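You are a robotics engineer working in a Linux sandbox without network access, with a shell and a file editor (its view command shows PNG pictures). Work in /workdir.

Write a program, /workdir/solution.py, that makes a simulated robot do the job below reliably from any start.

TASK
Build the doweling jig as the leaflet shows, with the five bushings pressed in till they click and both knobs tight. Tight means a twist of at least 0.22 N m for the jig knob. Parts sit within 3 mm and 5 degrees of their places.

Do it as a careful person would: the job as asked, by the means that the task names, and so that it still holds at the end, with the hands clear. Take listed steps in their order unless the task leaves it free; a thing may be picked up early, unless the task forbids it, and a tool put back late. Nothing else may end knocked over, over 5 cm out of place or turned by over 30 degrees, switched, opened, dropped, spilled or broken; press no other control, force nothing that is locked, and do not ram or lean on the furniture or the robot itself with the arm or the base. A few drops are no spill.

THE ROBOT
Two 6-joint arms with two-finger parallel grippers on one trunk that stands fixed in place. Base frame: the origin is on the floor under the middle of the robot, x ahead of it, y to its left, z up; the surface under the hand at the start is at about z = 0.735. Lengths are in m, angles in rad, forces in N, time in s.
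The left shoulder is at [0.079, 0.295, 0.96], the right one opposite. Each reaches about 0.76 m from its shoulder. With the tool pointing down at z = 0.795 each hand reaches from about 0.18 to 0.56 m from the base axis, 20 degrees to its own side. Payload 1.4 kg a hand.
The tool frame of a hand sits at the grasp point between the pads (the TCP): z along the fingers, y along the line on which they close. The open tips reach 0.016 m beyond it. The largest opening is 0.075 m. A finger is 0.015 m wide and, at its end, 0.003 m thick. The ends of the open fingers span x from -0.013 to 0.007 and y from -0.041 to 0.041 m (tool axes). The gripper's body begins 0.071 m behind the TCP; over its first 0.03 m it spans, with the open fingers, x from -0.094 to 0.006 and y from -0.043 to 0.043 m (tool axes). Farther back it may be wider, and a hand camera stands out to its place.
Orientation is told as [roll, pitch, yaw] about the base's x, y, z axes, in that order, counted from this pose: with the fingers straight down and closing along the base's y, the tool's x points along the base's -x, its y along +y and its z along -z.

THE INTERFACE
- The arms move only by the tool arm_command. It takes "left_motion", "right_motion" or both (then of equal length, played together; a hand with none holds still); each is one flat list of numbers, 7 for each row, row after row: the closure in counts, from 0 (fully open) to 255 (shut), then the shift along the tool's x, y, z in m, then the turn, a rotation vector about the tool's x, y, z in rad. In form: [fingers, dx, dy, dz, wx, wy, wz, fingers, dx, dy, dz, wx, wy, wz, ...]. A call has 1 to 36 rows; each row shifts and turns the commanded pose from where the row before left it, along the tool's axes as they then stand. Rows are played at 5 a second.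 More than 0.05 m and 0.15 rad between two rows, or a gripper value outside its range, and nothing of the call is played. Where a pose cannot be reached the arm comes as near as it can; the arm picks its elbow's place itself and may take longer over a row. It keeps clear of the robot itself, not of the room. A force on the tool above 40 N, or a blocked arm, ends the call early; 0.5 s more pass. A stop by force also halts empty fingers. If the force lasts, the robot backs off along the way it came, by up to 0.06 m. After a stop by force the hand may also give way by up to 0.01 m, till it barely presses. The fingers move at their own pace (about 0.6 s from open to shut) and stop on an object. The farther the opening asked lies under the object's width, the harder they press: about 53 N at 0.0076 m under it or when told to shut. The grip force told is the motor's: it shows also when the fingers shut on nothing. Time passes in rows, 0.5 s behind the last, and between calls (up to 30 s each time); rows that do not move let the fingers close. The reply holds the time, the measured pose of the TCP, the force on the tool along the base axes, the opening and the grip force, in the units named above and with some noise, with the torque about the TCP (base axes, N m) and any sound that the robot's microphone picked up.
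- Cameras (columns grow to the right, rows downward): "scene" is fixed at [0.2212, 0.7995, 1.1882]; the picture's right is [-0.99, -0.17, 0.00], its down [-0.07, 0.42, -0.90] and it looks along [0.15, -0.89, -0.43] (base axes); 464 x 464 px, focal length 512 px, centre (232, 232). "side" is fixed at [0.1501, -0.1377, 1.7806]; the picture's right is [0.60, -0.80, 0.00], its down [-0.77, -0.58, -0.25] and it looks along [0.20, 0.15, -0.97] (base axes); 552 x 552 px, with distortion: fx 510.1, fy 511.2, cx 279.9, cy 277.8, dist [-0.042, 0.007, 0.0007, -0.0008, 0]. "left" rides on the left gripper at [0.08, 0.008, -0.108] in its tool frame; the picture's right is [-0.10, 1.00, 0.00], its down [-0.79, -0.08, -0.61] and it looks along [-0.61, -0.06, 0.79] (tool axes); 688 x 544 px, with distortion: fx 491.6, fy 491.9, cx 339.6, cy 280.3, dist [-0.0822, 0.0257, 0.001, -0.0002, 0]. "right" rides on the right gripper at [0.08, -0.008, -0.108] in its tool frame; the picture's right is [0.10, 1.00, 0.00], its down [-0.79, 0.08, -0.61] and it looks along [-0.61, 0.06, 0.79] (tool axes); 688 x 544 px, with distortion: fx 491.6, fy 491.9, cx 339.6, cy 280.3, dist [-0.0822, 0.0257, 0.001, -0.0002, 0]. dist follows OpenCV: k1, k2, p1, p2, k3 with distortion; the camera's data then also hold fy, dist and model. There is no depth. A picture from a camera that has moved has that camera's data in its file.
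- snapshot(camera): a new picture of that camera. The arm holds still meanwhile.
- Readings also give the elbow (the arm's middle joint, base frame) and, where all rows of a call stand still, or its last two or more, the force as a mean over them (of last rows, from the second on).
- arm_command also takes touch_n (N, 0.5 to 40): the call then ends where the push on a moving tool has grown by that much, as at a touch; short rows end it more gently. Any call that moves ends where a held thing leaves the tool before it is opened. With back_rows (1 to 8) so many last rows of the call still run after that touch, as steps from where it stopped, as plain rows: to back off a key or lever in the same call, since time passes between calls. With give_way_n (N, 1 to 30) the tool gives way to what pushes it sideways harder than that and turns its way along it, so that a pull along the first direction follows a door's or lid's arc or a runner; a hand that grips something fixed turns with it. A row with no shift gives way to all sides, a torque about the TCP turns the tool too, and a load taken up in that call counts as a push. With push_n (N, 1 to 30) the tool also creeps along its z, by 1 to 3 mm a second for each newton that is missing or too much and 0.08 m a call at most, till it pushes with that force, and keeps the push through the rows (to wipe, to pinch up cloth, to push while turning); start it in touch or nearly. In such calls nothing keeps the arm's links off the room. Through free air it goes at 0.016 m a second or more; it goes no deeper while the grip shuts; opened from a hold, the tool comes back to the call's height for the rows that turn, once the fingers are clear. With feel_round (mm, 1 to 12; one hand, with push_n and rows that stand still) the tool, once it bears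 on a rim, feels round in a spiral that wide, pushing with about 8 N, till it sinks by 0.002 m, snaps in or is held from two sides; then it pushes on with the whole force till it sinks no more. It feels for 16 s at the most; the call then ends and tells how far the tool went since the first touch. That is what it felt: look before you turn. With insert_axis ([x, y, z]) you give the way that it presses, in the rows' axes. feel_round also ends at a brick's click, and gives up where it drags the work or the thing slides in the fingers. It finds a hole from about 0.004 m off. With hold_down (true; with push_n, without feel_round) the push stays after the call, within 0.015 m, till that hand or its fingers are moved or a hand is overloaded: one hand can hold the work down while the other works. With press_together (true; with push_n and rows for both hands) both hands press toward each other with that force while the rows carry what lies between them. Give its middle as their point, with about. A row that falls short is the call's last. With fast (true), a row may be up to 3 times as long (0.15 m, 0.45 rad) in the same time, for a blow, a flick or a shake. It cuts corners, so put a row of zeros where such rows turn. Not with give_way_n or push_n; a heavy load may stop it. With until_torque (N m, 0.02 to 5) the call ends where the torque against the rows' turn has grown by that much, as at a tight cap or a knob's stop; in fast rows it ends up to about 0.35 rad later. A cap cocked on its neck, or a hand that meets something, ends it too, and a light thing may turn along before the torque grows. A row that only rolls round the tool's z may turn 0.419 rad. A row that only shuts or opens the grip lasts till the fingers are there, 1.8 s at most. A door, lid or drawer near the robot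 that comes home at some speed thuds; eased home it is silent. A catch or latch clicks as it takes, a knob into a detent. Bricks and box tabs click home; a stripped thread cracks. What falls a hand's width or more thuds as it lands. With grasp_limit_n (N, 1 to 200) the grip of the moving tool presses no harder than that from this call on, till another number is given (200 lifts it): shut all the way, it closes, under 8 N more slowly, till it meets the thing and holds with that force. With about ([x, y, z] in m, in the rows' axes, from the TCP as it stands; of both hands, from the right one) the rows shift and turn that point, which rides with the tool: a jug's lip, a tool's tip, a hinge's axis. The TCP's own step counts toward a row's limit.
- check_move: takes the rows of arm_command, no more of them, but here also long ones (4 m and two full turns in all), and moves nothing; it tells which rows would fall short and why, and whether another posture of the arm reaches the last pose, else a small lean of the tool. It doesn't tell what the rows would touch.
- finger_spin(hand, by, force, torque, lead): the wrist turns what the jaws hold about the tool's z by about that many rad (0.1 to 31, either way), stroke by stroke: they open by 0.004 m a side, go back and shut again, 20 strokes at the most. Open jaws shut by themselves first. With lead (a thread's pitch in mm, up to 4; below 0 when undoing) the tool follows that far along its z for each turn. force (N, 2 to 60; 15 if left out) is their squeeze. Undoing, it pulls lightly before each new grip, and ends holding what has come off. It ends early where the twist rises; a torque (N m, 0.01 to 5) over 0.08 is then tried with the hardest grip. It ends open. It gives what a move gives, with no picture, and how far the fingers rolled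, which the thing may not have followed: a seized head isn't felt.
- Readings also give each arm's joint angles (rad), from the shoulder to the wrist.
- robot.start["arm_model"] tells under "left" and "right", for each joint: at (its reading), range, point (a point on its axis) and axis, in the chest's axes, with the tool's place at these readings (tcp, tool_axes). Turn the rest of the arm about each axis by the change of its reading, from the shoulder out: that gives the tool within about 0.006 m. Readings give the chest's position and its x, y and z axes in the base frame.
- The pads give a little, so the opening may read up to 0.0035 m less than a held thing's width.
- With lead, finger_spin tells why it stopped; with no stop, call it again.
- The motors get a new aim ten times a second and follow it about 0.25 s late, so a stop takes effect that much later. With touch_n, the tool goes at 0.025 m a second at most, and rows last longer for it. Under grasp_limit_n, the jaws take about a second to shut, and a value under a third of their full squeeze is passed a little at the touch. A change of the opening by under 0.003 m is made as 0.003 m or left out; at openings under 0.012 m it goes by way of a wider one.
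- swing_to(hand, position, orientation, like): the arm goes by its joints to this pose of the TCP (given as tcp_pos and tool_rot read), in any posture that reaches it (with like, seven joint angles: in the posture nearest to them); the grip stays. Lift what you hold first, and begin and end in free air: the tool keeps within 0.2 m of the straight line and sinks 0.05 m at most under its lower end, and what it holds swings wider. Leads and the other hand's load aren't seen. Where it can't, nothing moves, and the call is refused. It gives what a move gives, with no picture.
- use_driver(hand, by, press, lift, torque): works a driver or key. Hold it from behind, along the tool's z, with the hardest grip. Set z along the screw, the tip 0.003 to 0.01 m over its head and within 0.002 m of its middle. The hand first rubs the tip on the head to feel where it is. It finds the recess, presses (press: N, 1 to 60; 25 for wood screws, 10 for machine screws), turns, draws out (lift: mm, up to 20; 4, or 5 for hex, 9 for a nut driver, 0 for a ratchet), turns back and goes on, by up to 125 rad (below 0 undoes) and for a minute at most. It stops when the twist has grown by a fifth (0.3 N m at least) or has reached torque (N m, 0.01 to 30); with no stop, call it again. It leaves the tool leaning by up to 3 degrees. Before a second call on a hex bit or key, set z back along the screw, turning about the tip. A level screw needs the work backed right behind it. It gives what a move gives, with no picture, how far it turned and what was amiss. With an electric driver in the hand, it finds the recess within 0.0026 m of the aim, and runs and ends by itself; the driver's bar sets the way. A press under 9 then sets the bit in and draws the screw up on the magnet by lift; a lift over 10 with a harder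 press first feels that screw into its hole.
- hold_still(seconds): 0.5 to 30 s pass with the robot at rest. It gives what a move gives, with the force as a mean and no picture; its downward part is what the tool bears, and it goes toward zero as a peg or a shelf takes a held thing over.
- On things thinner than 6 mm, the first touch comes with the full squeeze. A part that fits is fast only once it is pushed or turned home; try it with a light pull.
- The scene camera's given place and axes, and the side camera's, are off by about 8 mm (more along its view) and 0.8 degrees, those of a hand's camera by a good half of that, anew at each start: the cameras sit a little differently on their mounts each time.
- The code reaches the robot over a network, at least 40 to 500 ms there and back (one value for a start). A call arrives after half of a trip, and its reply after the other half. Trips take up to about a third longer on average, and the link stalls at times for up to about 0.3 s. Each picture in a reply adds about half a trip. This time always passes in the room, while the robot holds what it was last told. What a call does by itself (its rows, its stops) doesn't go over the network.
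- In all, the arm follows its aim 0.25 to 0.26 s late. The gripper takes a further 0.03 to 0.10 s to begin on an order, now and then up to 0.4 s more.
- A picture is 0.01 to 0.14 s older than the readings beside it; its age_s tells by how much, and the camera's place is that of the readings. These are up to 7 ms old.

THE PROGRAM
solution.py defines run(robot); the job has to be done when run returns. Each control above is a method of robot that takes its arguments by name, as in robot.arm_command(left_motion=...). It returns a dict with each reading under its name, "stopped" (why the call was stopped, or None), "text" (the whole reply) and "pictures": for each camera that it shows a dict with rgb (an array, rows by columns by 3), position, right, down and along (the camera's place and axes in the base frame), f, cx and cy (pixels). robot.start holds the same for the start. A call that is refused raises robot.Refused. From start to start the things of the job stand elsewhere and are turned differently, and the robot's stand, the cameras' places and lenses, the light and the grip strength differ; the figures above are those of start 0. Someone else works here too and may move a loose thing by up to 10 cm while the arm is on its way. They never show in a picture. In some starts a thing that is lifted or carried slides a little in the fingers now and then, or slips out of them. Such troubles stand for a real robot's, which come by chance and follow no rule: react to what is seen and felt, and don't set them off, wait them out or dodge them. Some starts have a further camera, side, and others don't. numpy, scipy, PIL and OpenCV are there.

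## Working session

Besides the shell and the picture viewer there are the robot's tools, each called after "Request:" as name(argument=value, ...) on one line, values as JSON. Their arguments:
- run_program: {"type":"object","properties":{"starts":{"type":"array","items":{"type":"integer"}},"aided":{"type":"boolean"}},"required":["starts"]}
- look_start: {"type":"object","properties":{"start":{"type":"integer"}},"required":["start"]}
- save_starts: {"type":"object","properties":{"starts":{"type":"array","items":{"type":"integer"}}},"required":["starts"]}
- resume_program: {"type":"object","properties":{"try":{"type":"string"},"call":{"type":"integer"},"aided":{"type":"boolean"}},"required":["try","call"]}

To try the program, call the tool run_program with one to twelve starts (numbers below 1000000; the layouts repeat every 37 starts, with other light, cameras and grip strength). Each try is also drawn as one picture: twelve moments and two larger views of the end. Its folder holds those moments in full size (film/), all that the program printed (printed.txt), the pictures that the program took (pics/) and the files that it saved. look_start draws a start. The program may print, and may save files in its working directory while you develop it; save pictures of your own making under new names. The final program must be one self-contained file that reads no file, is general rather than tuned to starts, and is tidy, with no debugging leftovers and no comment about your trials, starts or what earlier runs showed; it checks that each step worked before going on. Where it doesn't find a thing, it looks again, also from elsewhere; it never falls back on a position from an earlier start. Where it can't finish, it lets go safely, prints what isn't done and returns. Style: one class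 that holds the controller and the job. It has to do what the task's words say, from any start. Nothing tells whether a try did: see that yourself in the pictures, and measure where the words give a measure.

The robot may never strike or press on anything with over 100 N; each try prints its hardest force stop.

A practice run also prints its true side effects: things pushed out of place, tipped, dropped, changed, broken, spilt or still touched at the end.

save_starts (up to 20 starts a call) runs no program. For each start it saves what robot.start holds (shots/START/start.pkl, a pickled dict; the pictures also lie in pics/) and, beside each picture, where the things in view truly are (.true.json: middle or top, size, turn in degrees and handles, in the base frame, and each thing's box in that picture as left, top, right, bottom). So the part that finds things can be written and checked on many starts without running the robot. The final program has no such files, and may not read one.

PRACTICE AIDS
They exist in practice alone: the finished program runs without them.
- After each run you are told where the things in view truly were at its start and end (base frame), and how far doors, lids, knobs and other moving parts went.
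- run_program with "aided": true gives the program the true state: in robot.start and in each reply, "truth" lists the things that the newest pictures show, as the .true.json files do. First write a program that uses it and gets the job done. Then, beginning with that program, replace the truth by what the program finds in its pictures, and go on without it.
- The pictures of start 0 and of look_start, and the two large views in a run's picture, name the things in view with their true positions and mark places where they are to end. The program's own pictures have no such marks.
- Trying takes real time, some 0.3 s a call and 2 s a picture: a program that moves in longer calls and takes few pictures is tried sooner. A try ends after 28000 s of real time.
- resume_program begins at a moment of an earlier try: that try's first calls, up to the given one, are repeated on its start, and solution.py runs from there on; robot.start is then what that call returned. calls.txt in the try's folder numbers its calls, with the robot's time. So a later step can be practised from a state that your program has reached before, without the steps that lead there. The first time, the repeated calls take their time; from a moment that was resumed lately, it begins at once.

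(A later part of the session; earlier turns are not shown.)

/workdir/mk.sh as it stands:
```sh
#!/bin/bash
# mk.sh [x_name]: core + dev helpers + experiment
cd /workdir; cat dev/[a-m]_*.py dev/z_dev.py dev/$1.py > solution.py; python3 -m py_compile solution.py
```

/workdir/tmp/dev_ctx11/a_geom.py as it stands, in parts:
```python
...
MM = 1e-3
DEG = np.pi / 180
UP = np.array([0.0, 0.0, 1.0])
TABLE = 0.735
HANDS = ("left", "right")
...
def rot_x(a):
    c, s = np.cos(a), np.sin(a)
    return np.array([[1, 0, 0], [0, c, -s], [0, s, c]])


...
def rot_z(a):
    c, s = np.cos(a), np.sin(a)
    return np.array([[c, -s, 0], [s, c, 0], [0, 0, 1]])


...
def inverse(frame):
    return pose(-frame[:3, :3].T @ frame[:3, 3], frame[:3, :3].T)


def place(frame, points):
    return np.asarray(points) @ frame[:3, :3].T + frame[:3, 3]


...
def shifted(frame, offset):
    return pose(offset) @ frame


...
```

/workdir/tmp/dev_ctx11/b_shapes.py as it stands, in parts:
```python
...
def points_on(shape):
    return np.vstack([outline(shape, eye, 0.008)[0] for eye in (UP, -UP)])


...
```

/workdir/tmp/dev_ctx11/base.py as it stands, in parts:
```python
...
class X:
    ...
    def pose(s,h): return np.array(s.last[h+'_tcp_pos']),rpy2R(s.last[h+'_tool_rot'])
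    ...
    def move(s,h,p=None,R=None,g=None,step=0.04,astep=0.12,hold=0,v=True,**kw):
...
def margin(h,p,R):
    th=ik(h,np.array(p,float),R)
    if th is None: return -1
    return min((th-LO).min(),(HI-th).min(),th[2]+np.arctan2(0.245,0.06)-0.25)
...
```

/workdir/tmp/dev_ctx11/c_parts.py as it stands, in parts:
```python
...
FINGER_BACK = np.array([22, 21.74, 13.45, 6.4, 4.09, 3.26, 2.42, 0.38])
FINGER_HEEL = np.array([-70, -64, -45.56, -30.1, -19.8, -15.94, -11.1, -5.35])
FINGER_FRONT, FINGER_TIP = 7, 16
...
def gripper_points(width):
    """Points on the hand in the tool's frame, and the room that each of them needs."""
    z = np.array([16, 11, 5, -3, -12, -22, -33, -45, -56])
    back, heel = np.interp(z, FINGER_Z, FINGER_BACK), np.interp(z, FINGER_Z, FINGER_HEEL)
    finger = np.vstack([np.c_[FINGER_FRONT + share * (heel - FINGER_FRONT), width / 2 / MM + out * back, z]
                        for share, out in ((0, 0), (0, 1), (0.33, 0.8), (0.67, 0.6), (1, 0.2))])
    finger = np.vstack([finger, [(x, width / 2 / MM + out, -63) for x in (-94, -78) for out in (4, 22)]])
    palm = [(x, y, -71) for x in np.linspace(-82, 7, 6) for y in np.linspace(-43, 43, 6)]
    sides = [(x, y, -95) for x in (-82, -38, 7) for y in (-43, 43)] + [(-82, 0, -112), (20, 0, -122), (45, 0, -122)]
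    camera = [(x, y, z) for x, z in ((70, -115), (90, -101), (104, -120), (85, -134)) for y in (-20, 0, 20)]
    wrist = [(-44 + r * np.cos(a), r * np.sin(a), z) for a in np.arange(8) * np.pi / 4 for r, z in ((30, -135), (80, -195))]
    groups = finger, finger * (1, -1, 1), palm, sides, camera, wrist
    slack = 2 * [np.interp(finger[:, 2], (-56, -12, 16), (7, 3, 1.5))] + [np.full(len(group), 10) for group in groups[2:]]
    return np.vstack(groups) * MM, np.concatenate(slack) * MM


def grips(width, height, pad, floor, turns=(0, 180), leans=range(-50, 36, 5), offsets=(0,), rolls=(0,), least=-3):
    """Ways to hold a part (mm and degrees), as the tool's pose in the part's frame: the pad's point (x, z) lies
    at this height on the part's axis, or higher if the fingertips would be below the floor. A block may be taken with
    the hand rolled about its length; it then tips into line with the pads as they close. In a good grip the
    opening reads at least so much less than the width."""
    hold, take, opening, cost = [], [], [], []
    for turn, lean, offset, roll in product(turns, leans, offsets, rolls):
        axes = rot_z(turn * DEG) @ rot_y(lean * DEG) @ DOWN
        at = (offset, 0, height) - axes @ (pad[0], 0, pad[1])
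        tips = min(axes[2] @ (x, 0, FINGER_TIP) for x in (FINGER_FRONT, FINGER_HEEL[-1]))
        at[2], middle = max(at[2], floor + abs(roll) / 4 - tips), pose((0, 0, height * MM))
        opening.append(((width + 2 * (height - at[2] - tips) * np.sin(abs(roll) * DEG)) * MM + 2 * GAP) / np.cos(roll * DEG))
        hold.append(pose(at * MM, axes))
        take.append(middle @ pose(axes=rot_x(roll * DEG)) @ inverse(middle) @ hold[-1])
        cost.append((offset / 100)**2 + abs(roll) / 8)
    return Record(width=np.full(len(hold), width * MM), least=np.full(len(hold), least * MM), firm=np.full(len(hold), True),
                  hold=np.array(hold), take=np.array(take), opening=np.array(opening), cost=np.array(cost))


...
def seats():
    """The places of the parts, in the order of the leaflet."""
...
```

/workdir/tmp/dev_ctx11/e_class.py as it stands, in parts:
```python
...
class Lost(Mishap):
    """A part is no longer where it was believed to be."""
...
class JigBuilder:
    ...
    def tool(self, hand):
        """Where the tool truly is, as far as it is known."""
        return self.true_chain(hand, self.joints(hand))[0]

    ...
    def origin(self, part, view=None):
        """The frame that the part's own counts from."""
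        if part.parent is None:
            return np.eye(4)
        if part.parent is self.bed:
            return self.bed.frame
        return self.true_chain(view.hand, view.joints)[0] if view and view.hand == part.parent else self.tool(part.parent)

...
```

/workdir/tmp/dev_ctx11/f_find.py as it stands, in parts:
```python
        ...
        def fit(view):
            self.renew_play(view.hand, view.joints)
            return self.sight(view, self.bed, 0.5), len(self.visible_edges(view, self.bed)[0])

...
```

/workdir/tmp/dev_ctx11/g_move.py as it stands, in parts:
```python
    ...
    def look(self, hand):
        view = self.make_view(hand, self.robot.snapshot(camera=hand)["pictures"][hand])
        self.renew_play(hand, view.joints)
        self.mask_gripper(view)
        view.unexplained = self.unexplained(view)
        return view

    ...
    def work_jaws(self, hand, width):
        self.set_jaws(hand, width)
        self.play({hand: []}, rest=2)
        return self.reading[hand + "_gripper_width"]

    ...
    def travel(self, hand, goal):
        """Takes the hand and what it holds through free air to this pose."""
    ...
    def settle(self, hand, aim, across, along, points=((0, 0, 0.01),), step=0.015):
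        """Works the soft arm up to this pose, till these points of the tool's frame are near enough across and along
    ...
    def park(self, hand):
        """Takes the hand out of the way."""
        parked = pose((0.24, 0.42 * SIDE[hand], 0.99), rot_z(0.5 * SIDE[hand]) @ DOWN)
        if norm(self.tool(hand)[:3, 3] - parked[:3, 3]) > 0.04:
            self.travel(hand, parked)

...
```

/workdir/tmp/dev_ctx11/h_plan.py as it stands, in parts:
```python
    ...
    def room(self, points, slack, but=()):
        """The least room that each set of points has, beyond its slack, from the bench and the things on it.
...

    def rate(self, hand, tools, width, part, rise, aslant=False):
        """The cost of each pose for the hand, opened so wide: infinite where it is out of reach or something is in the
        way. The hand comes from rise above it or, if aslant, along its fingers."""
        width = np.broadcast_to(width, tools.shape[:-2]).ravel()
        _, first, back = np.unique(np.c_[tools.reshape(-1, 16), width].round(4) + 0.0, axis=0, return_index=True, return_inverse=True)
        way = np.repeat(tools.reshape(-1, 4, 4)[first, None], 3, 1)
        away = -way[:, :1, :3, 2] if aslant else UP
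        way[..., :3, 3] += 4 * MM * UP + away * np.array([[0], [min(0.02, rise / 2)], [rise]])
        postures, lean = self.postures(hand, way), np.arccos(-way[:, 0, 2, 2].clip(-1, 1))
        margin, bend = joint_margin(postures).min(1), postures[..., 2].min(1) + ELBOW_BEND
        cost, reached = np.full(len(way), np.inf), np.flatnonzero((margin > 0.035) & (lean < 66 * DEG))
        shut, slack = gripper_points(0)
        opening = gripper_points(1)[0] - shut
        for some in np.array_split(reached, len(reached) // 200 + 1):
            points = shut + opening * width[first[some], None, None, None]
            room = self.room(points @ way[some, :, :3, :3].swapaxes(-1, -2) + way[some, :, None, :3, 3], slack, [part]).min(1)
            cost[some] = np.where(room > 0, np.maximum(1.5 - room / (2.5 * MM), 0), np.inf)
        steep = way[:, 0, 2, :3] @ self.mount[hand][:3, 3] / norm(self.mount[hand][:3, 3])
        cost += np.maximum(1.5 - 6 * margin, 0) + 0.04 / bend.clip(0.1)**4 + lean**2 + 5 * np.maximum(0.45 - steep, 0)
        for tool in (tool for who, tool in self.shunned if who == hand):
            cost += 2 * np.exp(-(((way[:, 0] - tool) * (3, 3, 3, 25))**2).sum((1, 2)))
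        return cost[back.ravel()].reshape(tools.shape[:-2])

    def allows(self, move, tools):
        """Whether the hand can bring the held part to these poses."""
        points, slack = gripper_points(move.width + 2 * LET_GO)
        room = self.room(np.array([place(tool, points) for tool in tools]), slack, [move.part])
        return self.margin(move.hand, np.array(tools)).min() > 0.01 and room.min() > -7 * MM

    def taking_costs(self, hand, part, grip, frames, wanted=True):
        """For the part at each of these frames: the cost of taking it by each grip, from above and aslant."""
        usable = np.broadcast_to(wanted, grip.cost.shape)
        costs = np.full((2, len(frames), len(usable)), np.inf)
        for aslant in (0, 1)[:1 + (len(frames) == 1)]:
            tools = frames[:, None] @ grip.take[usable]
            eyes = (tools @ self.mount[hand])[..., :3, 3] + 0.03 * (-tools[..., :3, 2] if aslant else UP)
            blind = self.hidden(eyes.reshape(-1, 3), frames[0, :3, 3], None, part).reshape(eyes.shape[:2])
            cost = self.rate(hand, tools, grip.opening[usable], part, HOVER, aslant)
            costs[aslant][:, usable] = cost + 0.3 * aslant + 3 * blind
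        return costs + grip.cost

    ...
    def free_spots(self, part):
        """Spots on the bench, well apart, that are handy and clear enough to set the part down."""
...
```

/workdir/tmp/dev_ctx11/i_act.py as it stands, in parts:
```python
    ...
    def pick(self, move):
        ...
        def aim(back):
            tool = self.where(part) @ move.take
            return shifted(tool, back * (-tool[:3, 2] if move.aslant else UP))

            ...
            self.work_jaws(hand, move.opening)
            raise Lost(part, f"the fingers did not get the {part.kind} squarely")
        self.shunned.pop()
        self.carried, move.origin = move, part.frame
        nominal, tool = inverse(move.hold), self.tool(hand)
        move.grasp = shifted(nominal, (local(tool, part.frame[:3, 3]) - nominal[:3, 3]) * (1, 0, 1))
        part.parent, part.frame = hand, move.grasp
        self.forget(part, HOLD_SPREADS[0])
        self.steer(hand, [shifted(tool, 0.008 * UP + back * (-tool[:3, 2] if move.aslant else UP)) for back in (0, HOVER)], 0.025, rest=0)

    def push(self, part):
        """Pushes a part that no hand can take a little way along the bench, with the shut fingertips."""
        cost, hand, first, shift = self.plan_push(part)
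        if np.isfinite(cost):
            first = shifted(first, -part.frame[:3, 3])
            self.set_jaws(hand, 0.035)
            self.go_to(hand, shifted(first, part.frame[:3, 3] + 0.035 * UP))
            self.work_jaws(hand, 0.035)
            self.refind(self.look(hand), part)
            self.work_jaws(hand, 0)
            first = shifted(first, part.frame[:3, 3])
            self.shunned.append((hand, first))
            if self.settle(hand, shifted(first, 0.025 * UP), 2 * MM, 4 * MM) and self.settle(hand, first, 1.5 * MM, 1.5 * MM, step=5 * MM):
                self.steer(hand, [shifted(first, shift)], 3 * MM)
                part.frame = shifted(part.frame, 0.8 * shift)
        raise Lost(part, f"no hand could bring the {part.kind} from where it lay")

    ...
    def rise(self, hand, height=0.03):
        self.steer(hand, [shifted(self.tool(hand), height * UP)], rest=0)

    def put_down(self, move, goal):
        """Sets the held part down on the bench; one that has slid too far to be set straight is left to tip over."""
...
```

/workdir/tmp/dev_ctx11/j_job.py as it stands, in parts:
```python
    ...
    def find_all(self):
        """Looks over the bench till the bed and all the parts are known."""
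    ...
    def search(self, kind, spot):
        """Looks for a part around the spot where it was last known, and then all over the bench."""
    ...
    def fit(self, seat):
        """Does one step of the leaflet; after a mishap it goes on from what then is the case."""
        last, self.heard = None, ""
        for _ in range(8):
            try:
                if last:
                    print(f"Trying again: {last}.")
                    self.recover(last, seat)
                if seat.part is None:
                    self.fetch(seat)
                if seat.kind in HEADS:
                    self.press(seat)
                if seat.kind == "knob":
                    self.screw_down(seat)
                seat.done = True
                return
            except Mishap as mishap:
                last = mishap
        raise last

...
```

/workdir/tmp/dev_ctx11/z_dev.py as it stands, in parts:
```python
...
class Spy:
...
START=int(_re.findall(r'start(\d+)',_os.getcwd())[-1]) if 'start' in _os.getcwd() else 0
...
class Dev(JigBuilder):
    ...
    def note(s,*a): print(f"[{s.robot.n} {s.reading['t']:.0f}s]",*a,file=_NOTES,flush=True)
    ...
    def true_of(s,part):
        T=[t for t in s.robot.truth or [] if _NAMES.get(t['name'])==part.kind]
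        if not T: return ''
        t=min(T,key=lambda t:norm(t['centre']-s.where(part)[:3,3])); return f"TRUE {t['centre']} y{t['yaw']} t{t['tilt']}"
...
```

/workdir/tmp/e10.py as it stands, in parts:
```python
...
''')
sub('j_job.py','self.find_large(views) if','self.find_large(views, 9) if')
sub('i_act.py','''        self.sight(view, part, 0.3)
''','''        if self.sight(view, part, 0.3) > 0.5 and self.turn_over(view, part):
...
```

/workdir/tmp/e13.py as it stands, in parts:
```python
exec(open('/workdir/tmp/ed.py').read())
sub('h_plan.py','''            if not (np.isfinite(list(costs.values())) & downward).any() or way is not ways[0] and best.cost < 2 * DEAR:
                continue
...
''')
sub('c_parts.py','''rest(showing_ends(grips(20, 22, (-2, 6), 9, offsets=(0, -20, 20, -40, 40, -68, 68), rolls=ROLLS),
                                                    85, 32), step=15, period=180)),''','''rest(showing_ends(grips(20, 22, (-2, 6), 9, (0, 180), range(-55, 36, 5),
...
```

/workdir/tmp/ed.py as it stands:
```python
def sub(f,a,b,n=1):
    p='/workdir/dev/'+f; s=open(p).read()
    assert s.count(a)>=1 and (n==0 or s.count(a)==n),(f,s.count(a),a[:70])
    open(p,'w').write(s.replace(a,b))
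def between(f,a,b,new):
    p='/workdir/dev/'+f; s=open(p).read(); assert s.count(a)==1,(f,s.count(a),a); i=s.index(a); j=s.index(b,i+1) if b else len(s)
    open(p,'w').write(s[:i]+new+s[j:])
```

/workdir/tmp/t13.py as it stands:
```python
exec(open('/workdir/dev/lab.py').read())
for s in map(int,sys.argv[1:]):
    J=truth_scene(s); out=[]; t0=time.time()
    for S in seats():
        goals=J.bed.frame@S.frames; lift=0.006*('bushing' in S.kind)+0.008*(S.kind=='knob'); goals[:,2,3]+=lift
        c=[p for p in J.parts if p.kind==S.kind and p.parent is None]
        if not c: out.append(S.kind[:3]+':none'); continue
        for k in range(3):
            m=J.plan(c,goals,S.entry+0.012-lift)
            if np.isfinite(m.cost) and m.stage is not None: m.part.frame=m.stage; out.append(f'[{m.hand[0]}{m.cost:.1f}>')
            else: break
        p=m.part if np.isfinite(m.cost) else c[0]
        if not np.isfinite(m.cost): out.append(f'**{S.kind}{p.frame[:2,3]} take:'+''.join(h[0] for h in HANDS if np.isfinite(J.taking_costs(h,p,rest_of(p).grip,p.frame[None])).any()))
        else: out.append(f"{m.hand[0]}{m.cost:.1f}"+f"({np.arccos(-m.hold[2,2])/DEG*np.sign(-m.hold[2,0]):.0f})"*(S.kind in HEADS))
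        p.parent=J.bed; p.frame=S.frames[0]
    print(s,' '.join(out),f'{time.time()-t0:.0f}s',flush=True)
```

```bash
cd /workdir; cat > tmp/e14.py <<'E'
exec(open('/workdir/tmp/ed.py').read())
between('c_parts.py','''    z = np.array([16, 11, 5, -3, -12, -22, -33, -45, -56])''','''    palm = [''','''    z = np.array([16, 10, 4, -3, -11, -19, -27, -36, -45, -54])
    back, heel = np.interp(z, (-50, 10, FINGER_TIP), FINGER_BACK[[1, -2, -1]]), FINGER_HEEL[-1] - FINGER_TIP + z
    finger = np.vstack([np.c_[FINGER_FRONT + share * (heel - FINGER_FRONT), width / 2 / MM + out * back, z]
                        for share, out in ((0, 0), (0, 1), (0.33, 1), (0.67, 1), (1, 1), (1, 0))])
    finger = np.vstack([finger, [(x, width / 2 / MM + out, -63) for x in (-94, -78) for out in (4, 22)]])
''')
sub('c_parts.py','(-56, -12, 16), (7, 3, 1.5))','(-56, -12, 16), (6, 2.5, 1.5))')
sub('c_parts.py','''def grips(width, height''','''def retreat(tools, aslant):
    """The way in which open fingers clear what lies between them: along themselves, or as steeply as their gap allows."""
    return -tools[..., :3, 2] if aslant else UP - tools[..., :3, 1] * tools[..., 2:3, 1]


def grips(width, height''')
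sub('h_plan.py','''part, rise, aslant=False):
        """The cost of each pose for the hand, opened so wide: infinite where it is out of reach or something is in the
        way. The hand comes from rise above it or, if aslant, along its fingers."""''','''part, rise, aslant=None):
        """The cost of each pose for the hand, opened so wide: infinite where it is out of reach or something is in the
        way. The hand comes from rise above it or, to take a part, by one of its ways of retreat."""''')
sub('h_plan.py','away = -way[:, :1, :3, 2] if aslant else UP','away = UP if aslant is None else retreat(way[:, :1], aslant)')
sub('h_plan.py','0.03 * (-tools[..., :3, 2] if aslant else UP)','0.03 * retreat(tools, aslant)')
sub('i_act.py','return shifted(tool, back * (-tool[:3, 2] if move.aslant else UP))','return shifted(tool, back * retreat(tool, move.aslant))')
sub('i_act.py','back * (-tool[:3, 2] if move.aslant else UP)) for back','back * retreat(tool, move.aslant)) for back')
sub('i_act.py','''            first = shifted(first, -part.frame[:3, 3])
''','''            self.shunned.append((hand, first))
            first = shifted(first, -part.frame[:3, 3])
''')
sub('i_act.py','''            first = shifted(first, part.frame[:3, 3])
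            self.shunned.append((hand, first))
''','''            first = shifted(first, part.frame[:3, 3])
''')
sub('j_job.py','for _ in range(8):','for _ in range(12):')
E
python3 tmp/e14.py
```

```text
(no output)
```

```bash
cd /workdir; export OMP_NUM_THREADS=1; cat tmp/t13_before.txt | cut -c1-230; (python3 tmp/t13.py $(seq 0 2 36) > tmp/a.txt & python3 tmp/t13.py $(seq 1 2 36) > tmp/b.txt; wait; cat tmp/a.txt tmp/b.txt | sort -n > tmp/t13_after.txt) > /dev/null 2>&1 &
```

```text
0 r0.3 r1.1 l0.0 l3.4 r0.2 [l3.8> l1.3(-50) l1.2(-50) l0.7(25) [l3.2> l1.4(-50) [r6.8> r1.6(-45) r0.2 r0.0 l0.0 r0.7 63s
1 r0.3 r2.7 r0.7 [l3.3> r0.5 r0.0 l2.1(40) r3.0(50) r0.1(0) [l6.5> r0.0(0) [r3.2> r1.7(-45) r0.0 r0.1 r0.0 r0.3 44s
2 r0.5 r2.4 l0.1 r3.0 r0.3 [l2.8> l1.3(-50) l1.8(-50) l0.5(25) l1.5(-50) [l5.4> l2.1(40) r1.5 r6.9 l0.4 r0.0 43s
3 r6.9 r13.0 l3.1 [l2.1> r0.5 r3.7 [l3.8> r2.2(40) l2.7(45) l8.0(55) **medium bushing[ 0.71 -0.22] take: [l3.9> r1.7(-45) r3.9 r0.3 r4.6 r0.4 41s
4 r0.3 r2.4 r0.3 r0.5 r0.0 [l4.6> r1.3(-50) r2.0(-40) r0.1(-5) r1.8(-45) [r6.5> r1.6(-45) r0.1 r3.3 r0.1 r0.3 49s
5 r0.3 r3.5 l0.4 [l4.4> r0.0 r0.2 [l2.9> r1.4(-50) l1.4(-50) r0.5(25) l7.2(-40) [l6.1> r1.6(-45) r0.5 r0.3 r0.6 r0.0 72s
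6 r0.3 r0.8 l0.1 r0.3 r0.0 l1.3(-50) r1.7(-45) r0.1(0) [l3.2> r1.6(-45) [l4.2> r1.7(-45) r0.9 r3.4 r0.0 r0.0 36s
7 r3.1 r1.6 r0.2 r1.9 r0.0 r1.3(-50) r3.0(50) r3.6(40) [l3.2> r1.6(-45) [l3.2> r1.6(-45) r0.1 r0.0 r0.2 r0.5 23s
8 r3.8 r2.5 r0.5 [l2.0> r0.2 r0.1 [r2.8> r1.3(-50) l2.8(-50) r0.2(-10) [l3.2> r1.6(-45) [l3.2> r1.6(-45) r0.3 r0.1 r0.3 r0.0 38s
9 r0.3 r0.8 l0.0 l0.8 r0.0 [l2.7> l1.2(-50) [l2.7> l1.2(-50) l0.1(-5) [l2.9> l1.3(-50) [l4.3> r1.3(-50) r0.2 r0.0 r0.3 r1.4 59s
10 r0.3 r0.8 l0.7 r1.4 r0.0 l2.5(-50) r3.8(-60) r0.1(0) [l3.2> r1.6(-45) r3.2(50) r0.0 r0.1 r0.0 r0.0 23s
11 r0.3 r1.5 r0.1 r0.3 r0.0 [l2.8> r1.3(-50) l2.1(40) l3.4(40) [l3.2> r1.6(-45) [l4.2> r1.6(-45) r0.0 r0.0 r0.0 r0.0 47s
12 r0.3 r1.1 l0.0 l1.8 r0.1 l2.0(-55) l1.7(-45) r0.6(25) [l4.2> l1.3(-50) [l3.5> l2.0(-50) r0.5 r0.1 r0.5 r0.1 36s
13 r0.3 r2.9 r0.3 r2.1 r0.1 r2.9(-55) l2.8(-50) r0.3(20) [l3.2> r1.6(-45) [l4.8> r1.6(-45) r0.3 r0.3 r0.3 r0.3 27s
14 r0.3 r0.8 r0.1 r0.0 r0.0 [l2.8> r1.3(-50) r1.8(-45) r0.1(0) l4.8(50) [l3.5> r1.6(-45) r0.1 r0.0 r0.1 r0.0 45s
15 r0.3 r1.8 r0.1 r0.5 r0.0 r1.3(-50) [l3.4> r1.9(-45) r0.1(0) [r8.7> r1.6(-45) [r3.8> r1.6(-45) r0.0 r0.1 r0.0 r0.0 73s
16 r0.3 r0.8 r0.0 r2.1 r0.0 [r2.9> r1.3(-50) l1.5(-50) r0.0(0) [r3.9> r1.6(-45) [l3.4> r1.6(-45) r0.0 r0.0 r0.0 kno:none 54s
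17 [r2.0> r0.5 r3.4 r0.1 r3.8 r0.0 [l3.2> r1.6(-45) [l3.3> r1.7(-45) [l2.2> r0.2(-15) r3.3(-50) [r2.8> r1.3(-50) r0.0 r0.1 r0.1 r0.5 54s
18 r0.3 r4.2 r0.5 r0.5 r0.1 [l2.9> r1.3(-50) [l3.6> r2.0(-40) r0.1(-5) [l4.2> r1.7(-45) [l7.3> r1.7(-45) r0.5 r3.7 r0.5 r0.7 77s
19 r0.3 r1.8 r0.4 [l2.8> r1.3 r0.1 l2.6(-45) [r4.9> r2.0(-40) l3.5(40) [l7.6> r1.7(-45) [l3.3> r1.6(-45) r0.3 r0.0 r0.3 r0.0 74s
20 r2.2 r2.4 l1.4 l3.3 r0.3 l1.4(-50) l1.8(-50) l0.5(25) [l5.0> l1.5(-50) l3.3(-55) r1.5 r0.1 r2.1 r0.0 26s
21 r0.7 r1.8 r1.5 [l3.6> r0.0 r0.0 r1.6(-50) r2.6(45) r1.7(30) [l3.2> r1.6(-45) [l5.3> r1.6(-45) r0.1 r0.0 r0.2 r0.0 27s
22 r0.4 r2.9 r0.0 r0.4 r0.0 r2.7(-60) l2.4(-50) r0.0(0) [l3.2> r1.6(-45) [l3.3> r1.6(-45) r0.0 r0.0 r0.0 r0.0 24s
23 r0.3 r2.4 l0.1 r0.2 r0.0 [r2.8> l1.2(-50) l1.3(-50) r0.4(25) [l3.3> r1.7(-45) [r3.4> r1.6(-45) r0.2 r0.0 r0.3 r0.3 47s
24 r1.7 r0.8 l0.0 l0.8 r0.0 l1.2(-50) l1.2(-50) l0.1(-5) r1.5(-50) [l2.8> r1.3(-50) r0.2 r0.7 r0.3 r0.0 19s
25 r0.3 r0.8 l0.0 r0.5 r0.1 l3.5(55) l1.2(-50) l0.7(25) r3.2(-60) [l4.9> l2.0(-50) r0.5 r0.0 r0.5 r0.0 22s
26 r0.5 r3.7 l0.2 l3.3 r0.4 l1.3(-50) l2.9(-50) l0.5(25) [l6.0> l1.7(-50) r2.0(-45) l1.1 r0.0 r2.1 r0.3 21s
27 r3.3 r3.6 r0.3 r8.2 r0.1 r3.0(-50) r2.6(-35) r0.1(0) [r10.4> r1.7(-45) [l3.3> r1.7(-45) r0.4 r0.7 r0.3 r0.2 36s
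28 r0.3 r2.4 r0.1 r0.3 r0.0 [r2.8> r1.3(-50) [l9.4> r2.0(-40) r0.0(0) **medium bushing[0.71 0.01] take: [r5.0> r1.6(-45) r0.0 r0.8 r0.1 r0.2 50s
29 r0.3 r0.7 l0.2 r1.2 r0.0 r1.3(-50) l2.8(-50) l0.6(25) [r4.6> r1.6(-45) [l3.2> r1.6(-45) r0.0 r0.9 r0.0 r0.0 30s
30 r0.3 r2.4 r0.1 r0.2 r0.0 r1.3(-50) r2.0(-40) r5.4(45) [l3.2> r1.6(-45) [r3.2> r1.6(-45) r0.0 r0.0 r0.1 r0.0 28s
31 r0.3 r0.8 r0.0 r0.3 r0.0 l2.3(-50) r2.0(-45) r0.0(0) [r5.4> r1.6(-45) [l3.2> r1.6(-45) r0.0 r0.0 r0.0 r0.0 24s
32 r1.7 l0.8 l0.0 l0.8 r0.0 l1.3(-50) l2.0(40) l0.1(-5) [l4.1> l1.3(-50) [l3.0> l1.5(-50) r0.2 r0.0 l1.4 r0.0 23s
33 r0.3 r1.6 r0.0 r0.3 r0.0 r3.3(-55) [l3.5> r1.9(-45) r0.1(0) [l4.8> r1.6(-45) [r4.1> r2.1(40) r0.0 r0.0 r0.0 r0.0 32s
34 r0.3 r5.4 r1.2 [l1.7> r0.1 r0.4 l2.1(40) [l9.0> r2.2(-40) r0.8(25) [l8.6> r1.7(-45) [l3.2> r1.7(-45) r1.0 r0.2 r1.2 r2.0 57s
35 r0.3 r2.1 r0.3 [l2.5> r0.2 r0.0 l3.8(-55) r1.8(-45) r0.0(0) [l5.0> r1.6(-45) [r3.6> r1.6(-45) r0.1 r0.1 r0.1 r0.0 25s
36 r0.6 r0.7 r0.0 r0.2 r0.0 [l2.8> r1.3(-50) [l4.9> r1.3(-50) [l2.0> r0.5(25) [l5.8> r1.3(-50) l3.7(-50) r0.0 r0.3 r0.0 r0.2 51s
```

```bash
cd /workdir; cat > dev/x_topple.py <<'E'
class Top(Dev):
    dropped=()
    def insert(s,m,seat):
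        part,hand=m.part,m.hand
        if part.kind not in MARKS or part.kind in s.dropped: return super().insert(m,seat)
        s.dropped=(*s.dropped,part.kind); body=points_on(part.shape); opts=[]
        pts,sl=gripper_points(m.width+0.03)
        for spot in [m.origin[:3,3]*(1,1,0)]+s.free_spots(part):
            for turn in range(0,360,15):
                for roll in ((74,) if part.kind=='bar' else (55,)):
                  for sg in (1,-1):
                    f=pose(spot,rot_z(turn*DEG)@rot_x(sg*roll*DEG)); f=shifted(f,(TABLE+(0.012 if part.kind=='bar' else .005)-place(f,body)[:,2].min())*UP); t=f@inverse(part.frame)
                    mg=s.margin(hand,np.array([t,shifted(t,.06*UP)])).min()
                    if mg>0.1: opts.append((min(s.room(place(t,pts)[None],sl,[part])[0],.005)+min(s.room((place(f,body)+.02*UP)[None],0,[part])[0],.025)+.01*min(mg,.3),len(opts),t,f))
        r,_,t,f=max(opts); s.note('TOPPLE',part.kind,r,f[:3,3])
        s.travel(hand,shifted(t,.03*UP)); s.settle(hand,t,2*MM,2*MM); s.work_jaws(hand,m.width+0.03); s.carried=None
        part.parent,part.frame=None,f; s.rise(hand,.06); s.look(hand); s.note('TOPPLED',s.true_of(part))
        raise Lost(part,f'test: toppled the {part.kind}')
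    def build(s):
        s.find_all()
        for seat in s.seats[:5]:
            try: s.fit(seat)
            except Mishap as m:
                print('FAILED',seat.kind,m)
                if s.carried: s.put_down(s.carried,s.carried.origin)
        for h in HANDS: s.park(h)
        print([k.done for k in s.seats[:5]])
def run(robot):
    import traceback
    J=(Top if 44<START<54 else Dev)(Spy(robot))
    try: J.build()
    except Exception: print(traceback.format_exc()[-700:])
E
sleep 560; cat tmp/a.txt tmp/b.txt | wc -l
```

```text
35
```

```bash
cd /workdir; sleep 45; cat > tmp/cmp.py <<'E'
import re,sys
A=[l for l in open(sys.argv[1])]; B=[l for l in open(sys.argv[2])]
def seats(l):
    out=[];cur=[]
    l=re.sub(r'\*\*[a-z ]+\[.*?\] take:\w*','**',l)
    for w in l.split()[1:-1]:
        cur.append(w)
        if not w.endswith('>'): out.append(' '.join(cur)); cur=[]
    return out
def c(w):
    m=re.search(r'[lr](\d+\.\d)',w); return float(m[1]) if m and '**' not in w else 99
for a,b in zip(A,B):
    d=[f'{i}: {x} => {y}' for i,(x,y) in enumerate(zip(seats(a),seats(b))) if abs(c(x)-c(y))>0.9]
    if d: print(a.split()[0],' | '.join(d))
E
python3 tmp/cmp.py tmp/t13_before.txt tmp/t13_after.txt
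```

```text
13 9: [l4.8> r1.6(-45) => [l3.2> r1.6(-45)
20 5: l1.4(-50) => l2.6(-50)
26 9: r2.0(-45) => [l3.9> r2.0(-45)
```

```bash
cd /workdir; ./mk.sh x_topple; df -h /workdir | tail -1; du -sh runs; pgrep -af "mem.txt|sleep" | head; free -m
```

```text
/dev/vda        252G  9.4G   72G  12% /
7.3G	runs
12871 sleep 60
               total        used        free      shared  buff/cache   available
Mem:            3984         377        3333          13         524        3607
Swap:              0           0           0
```

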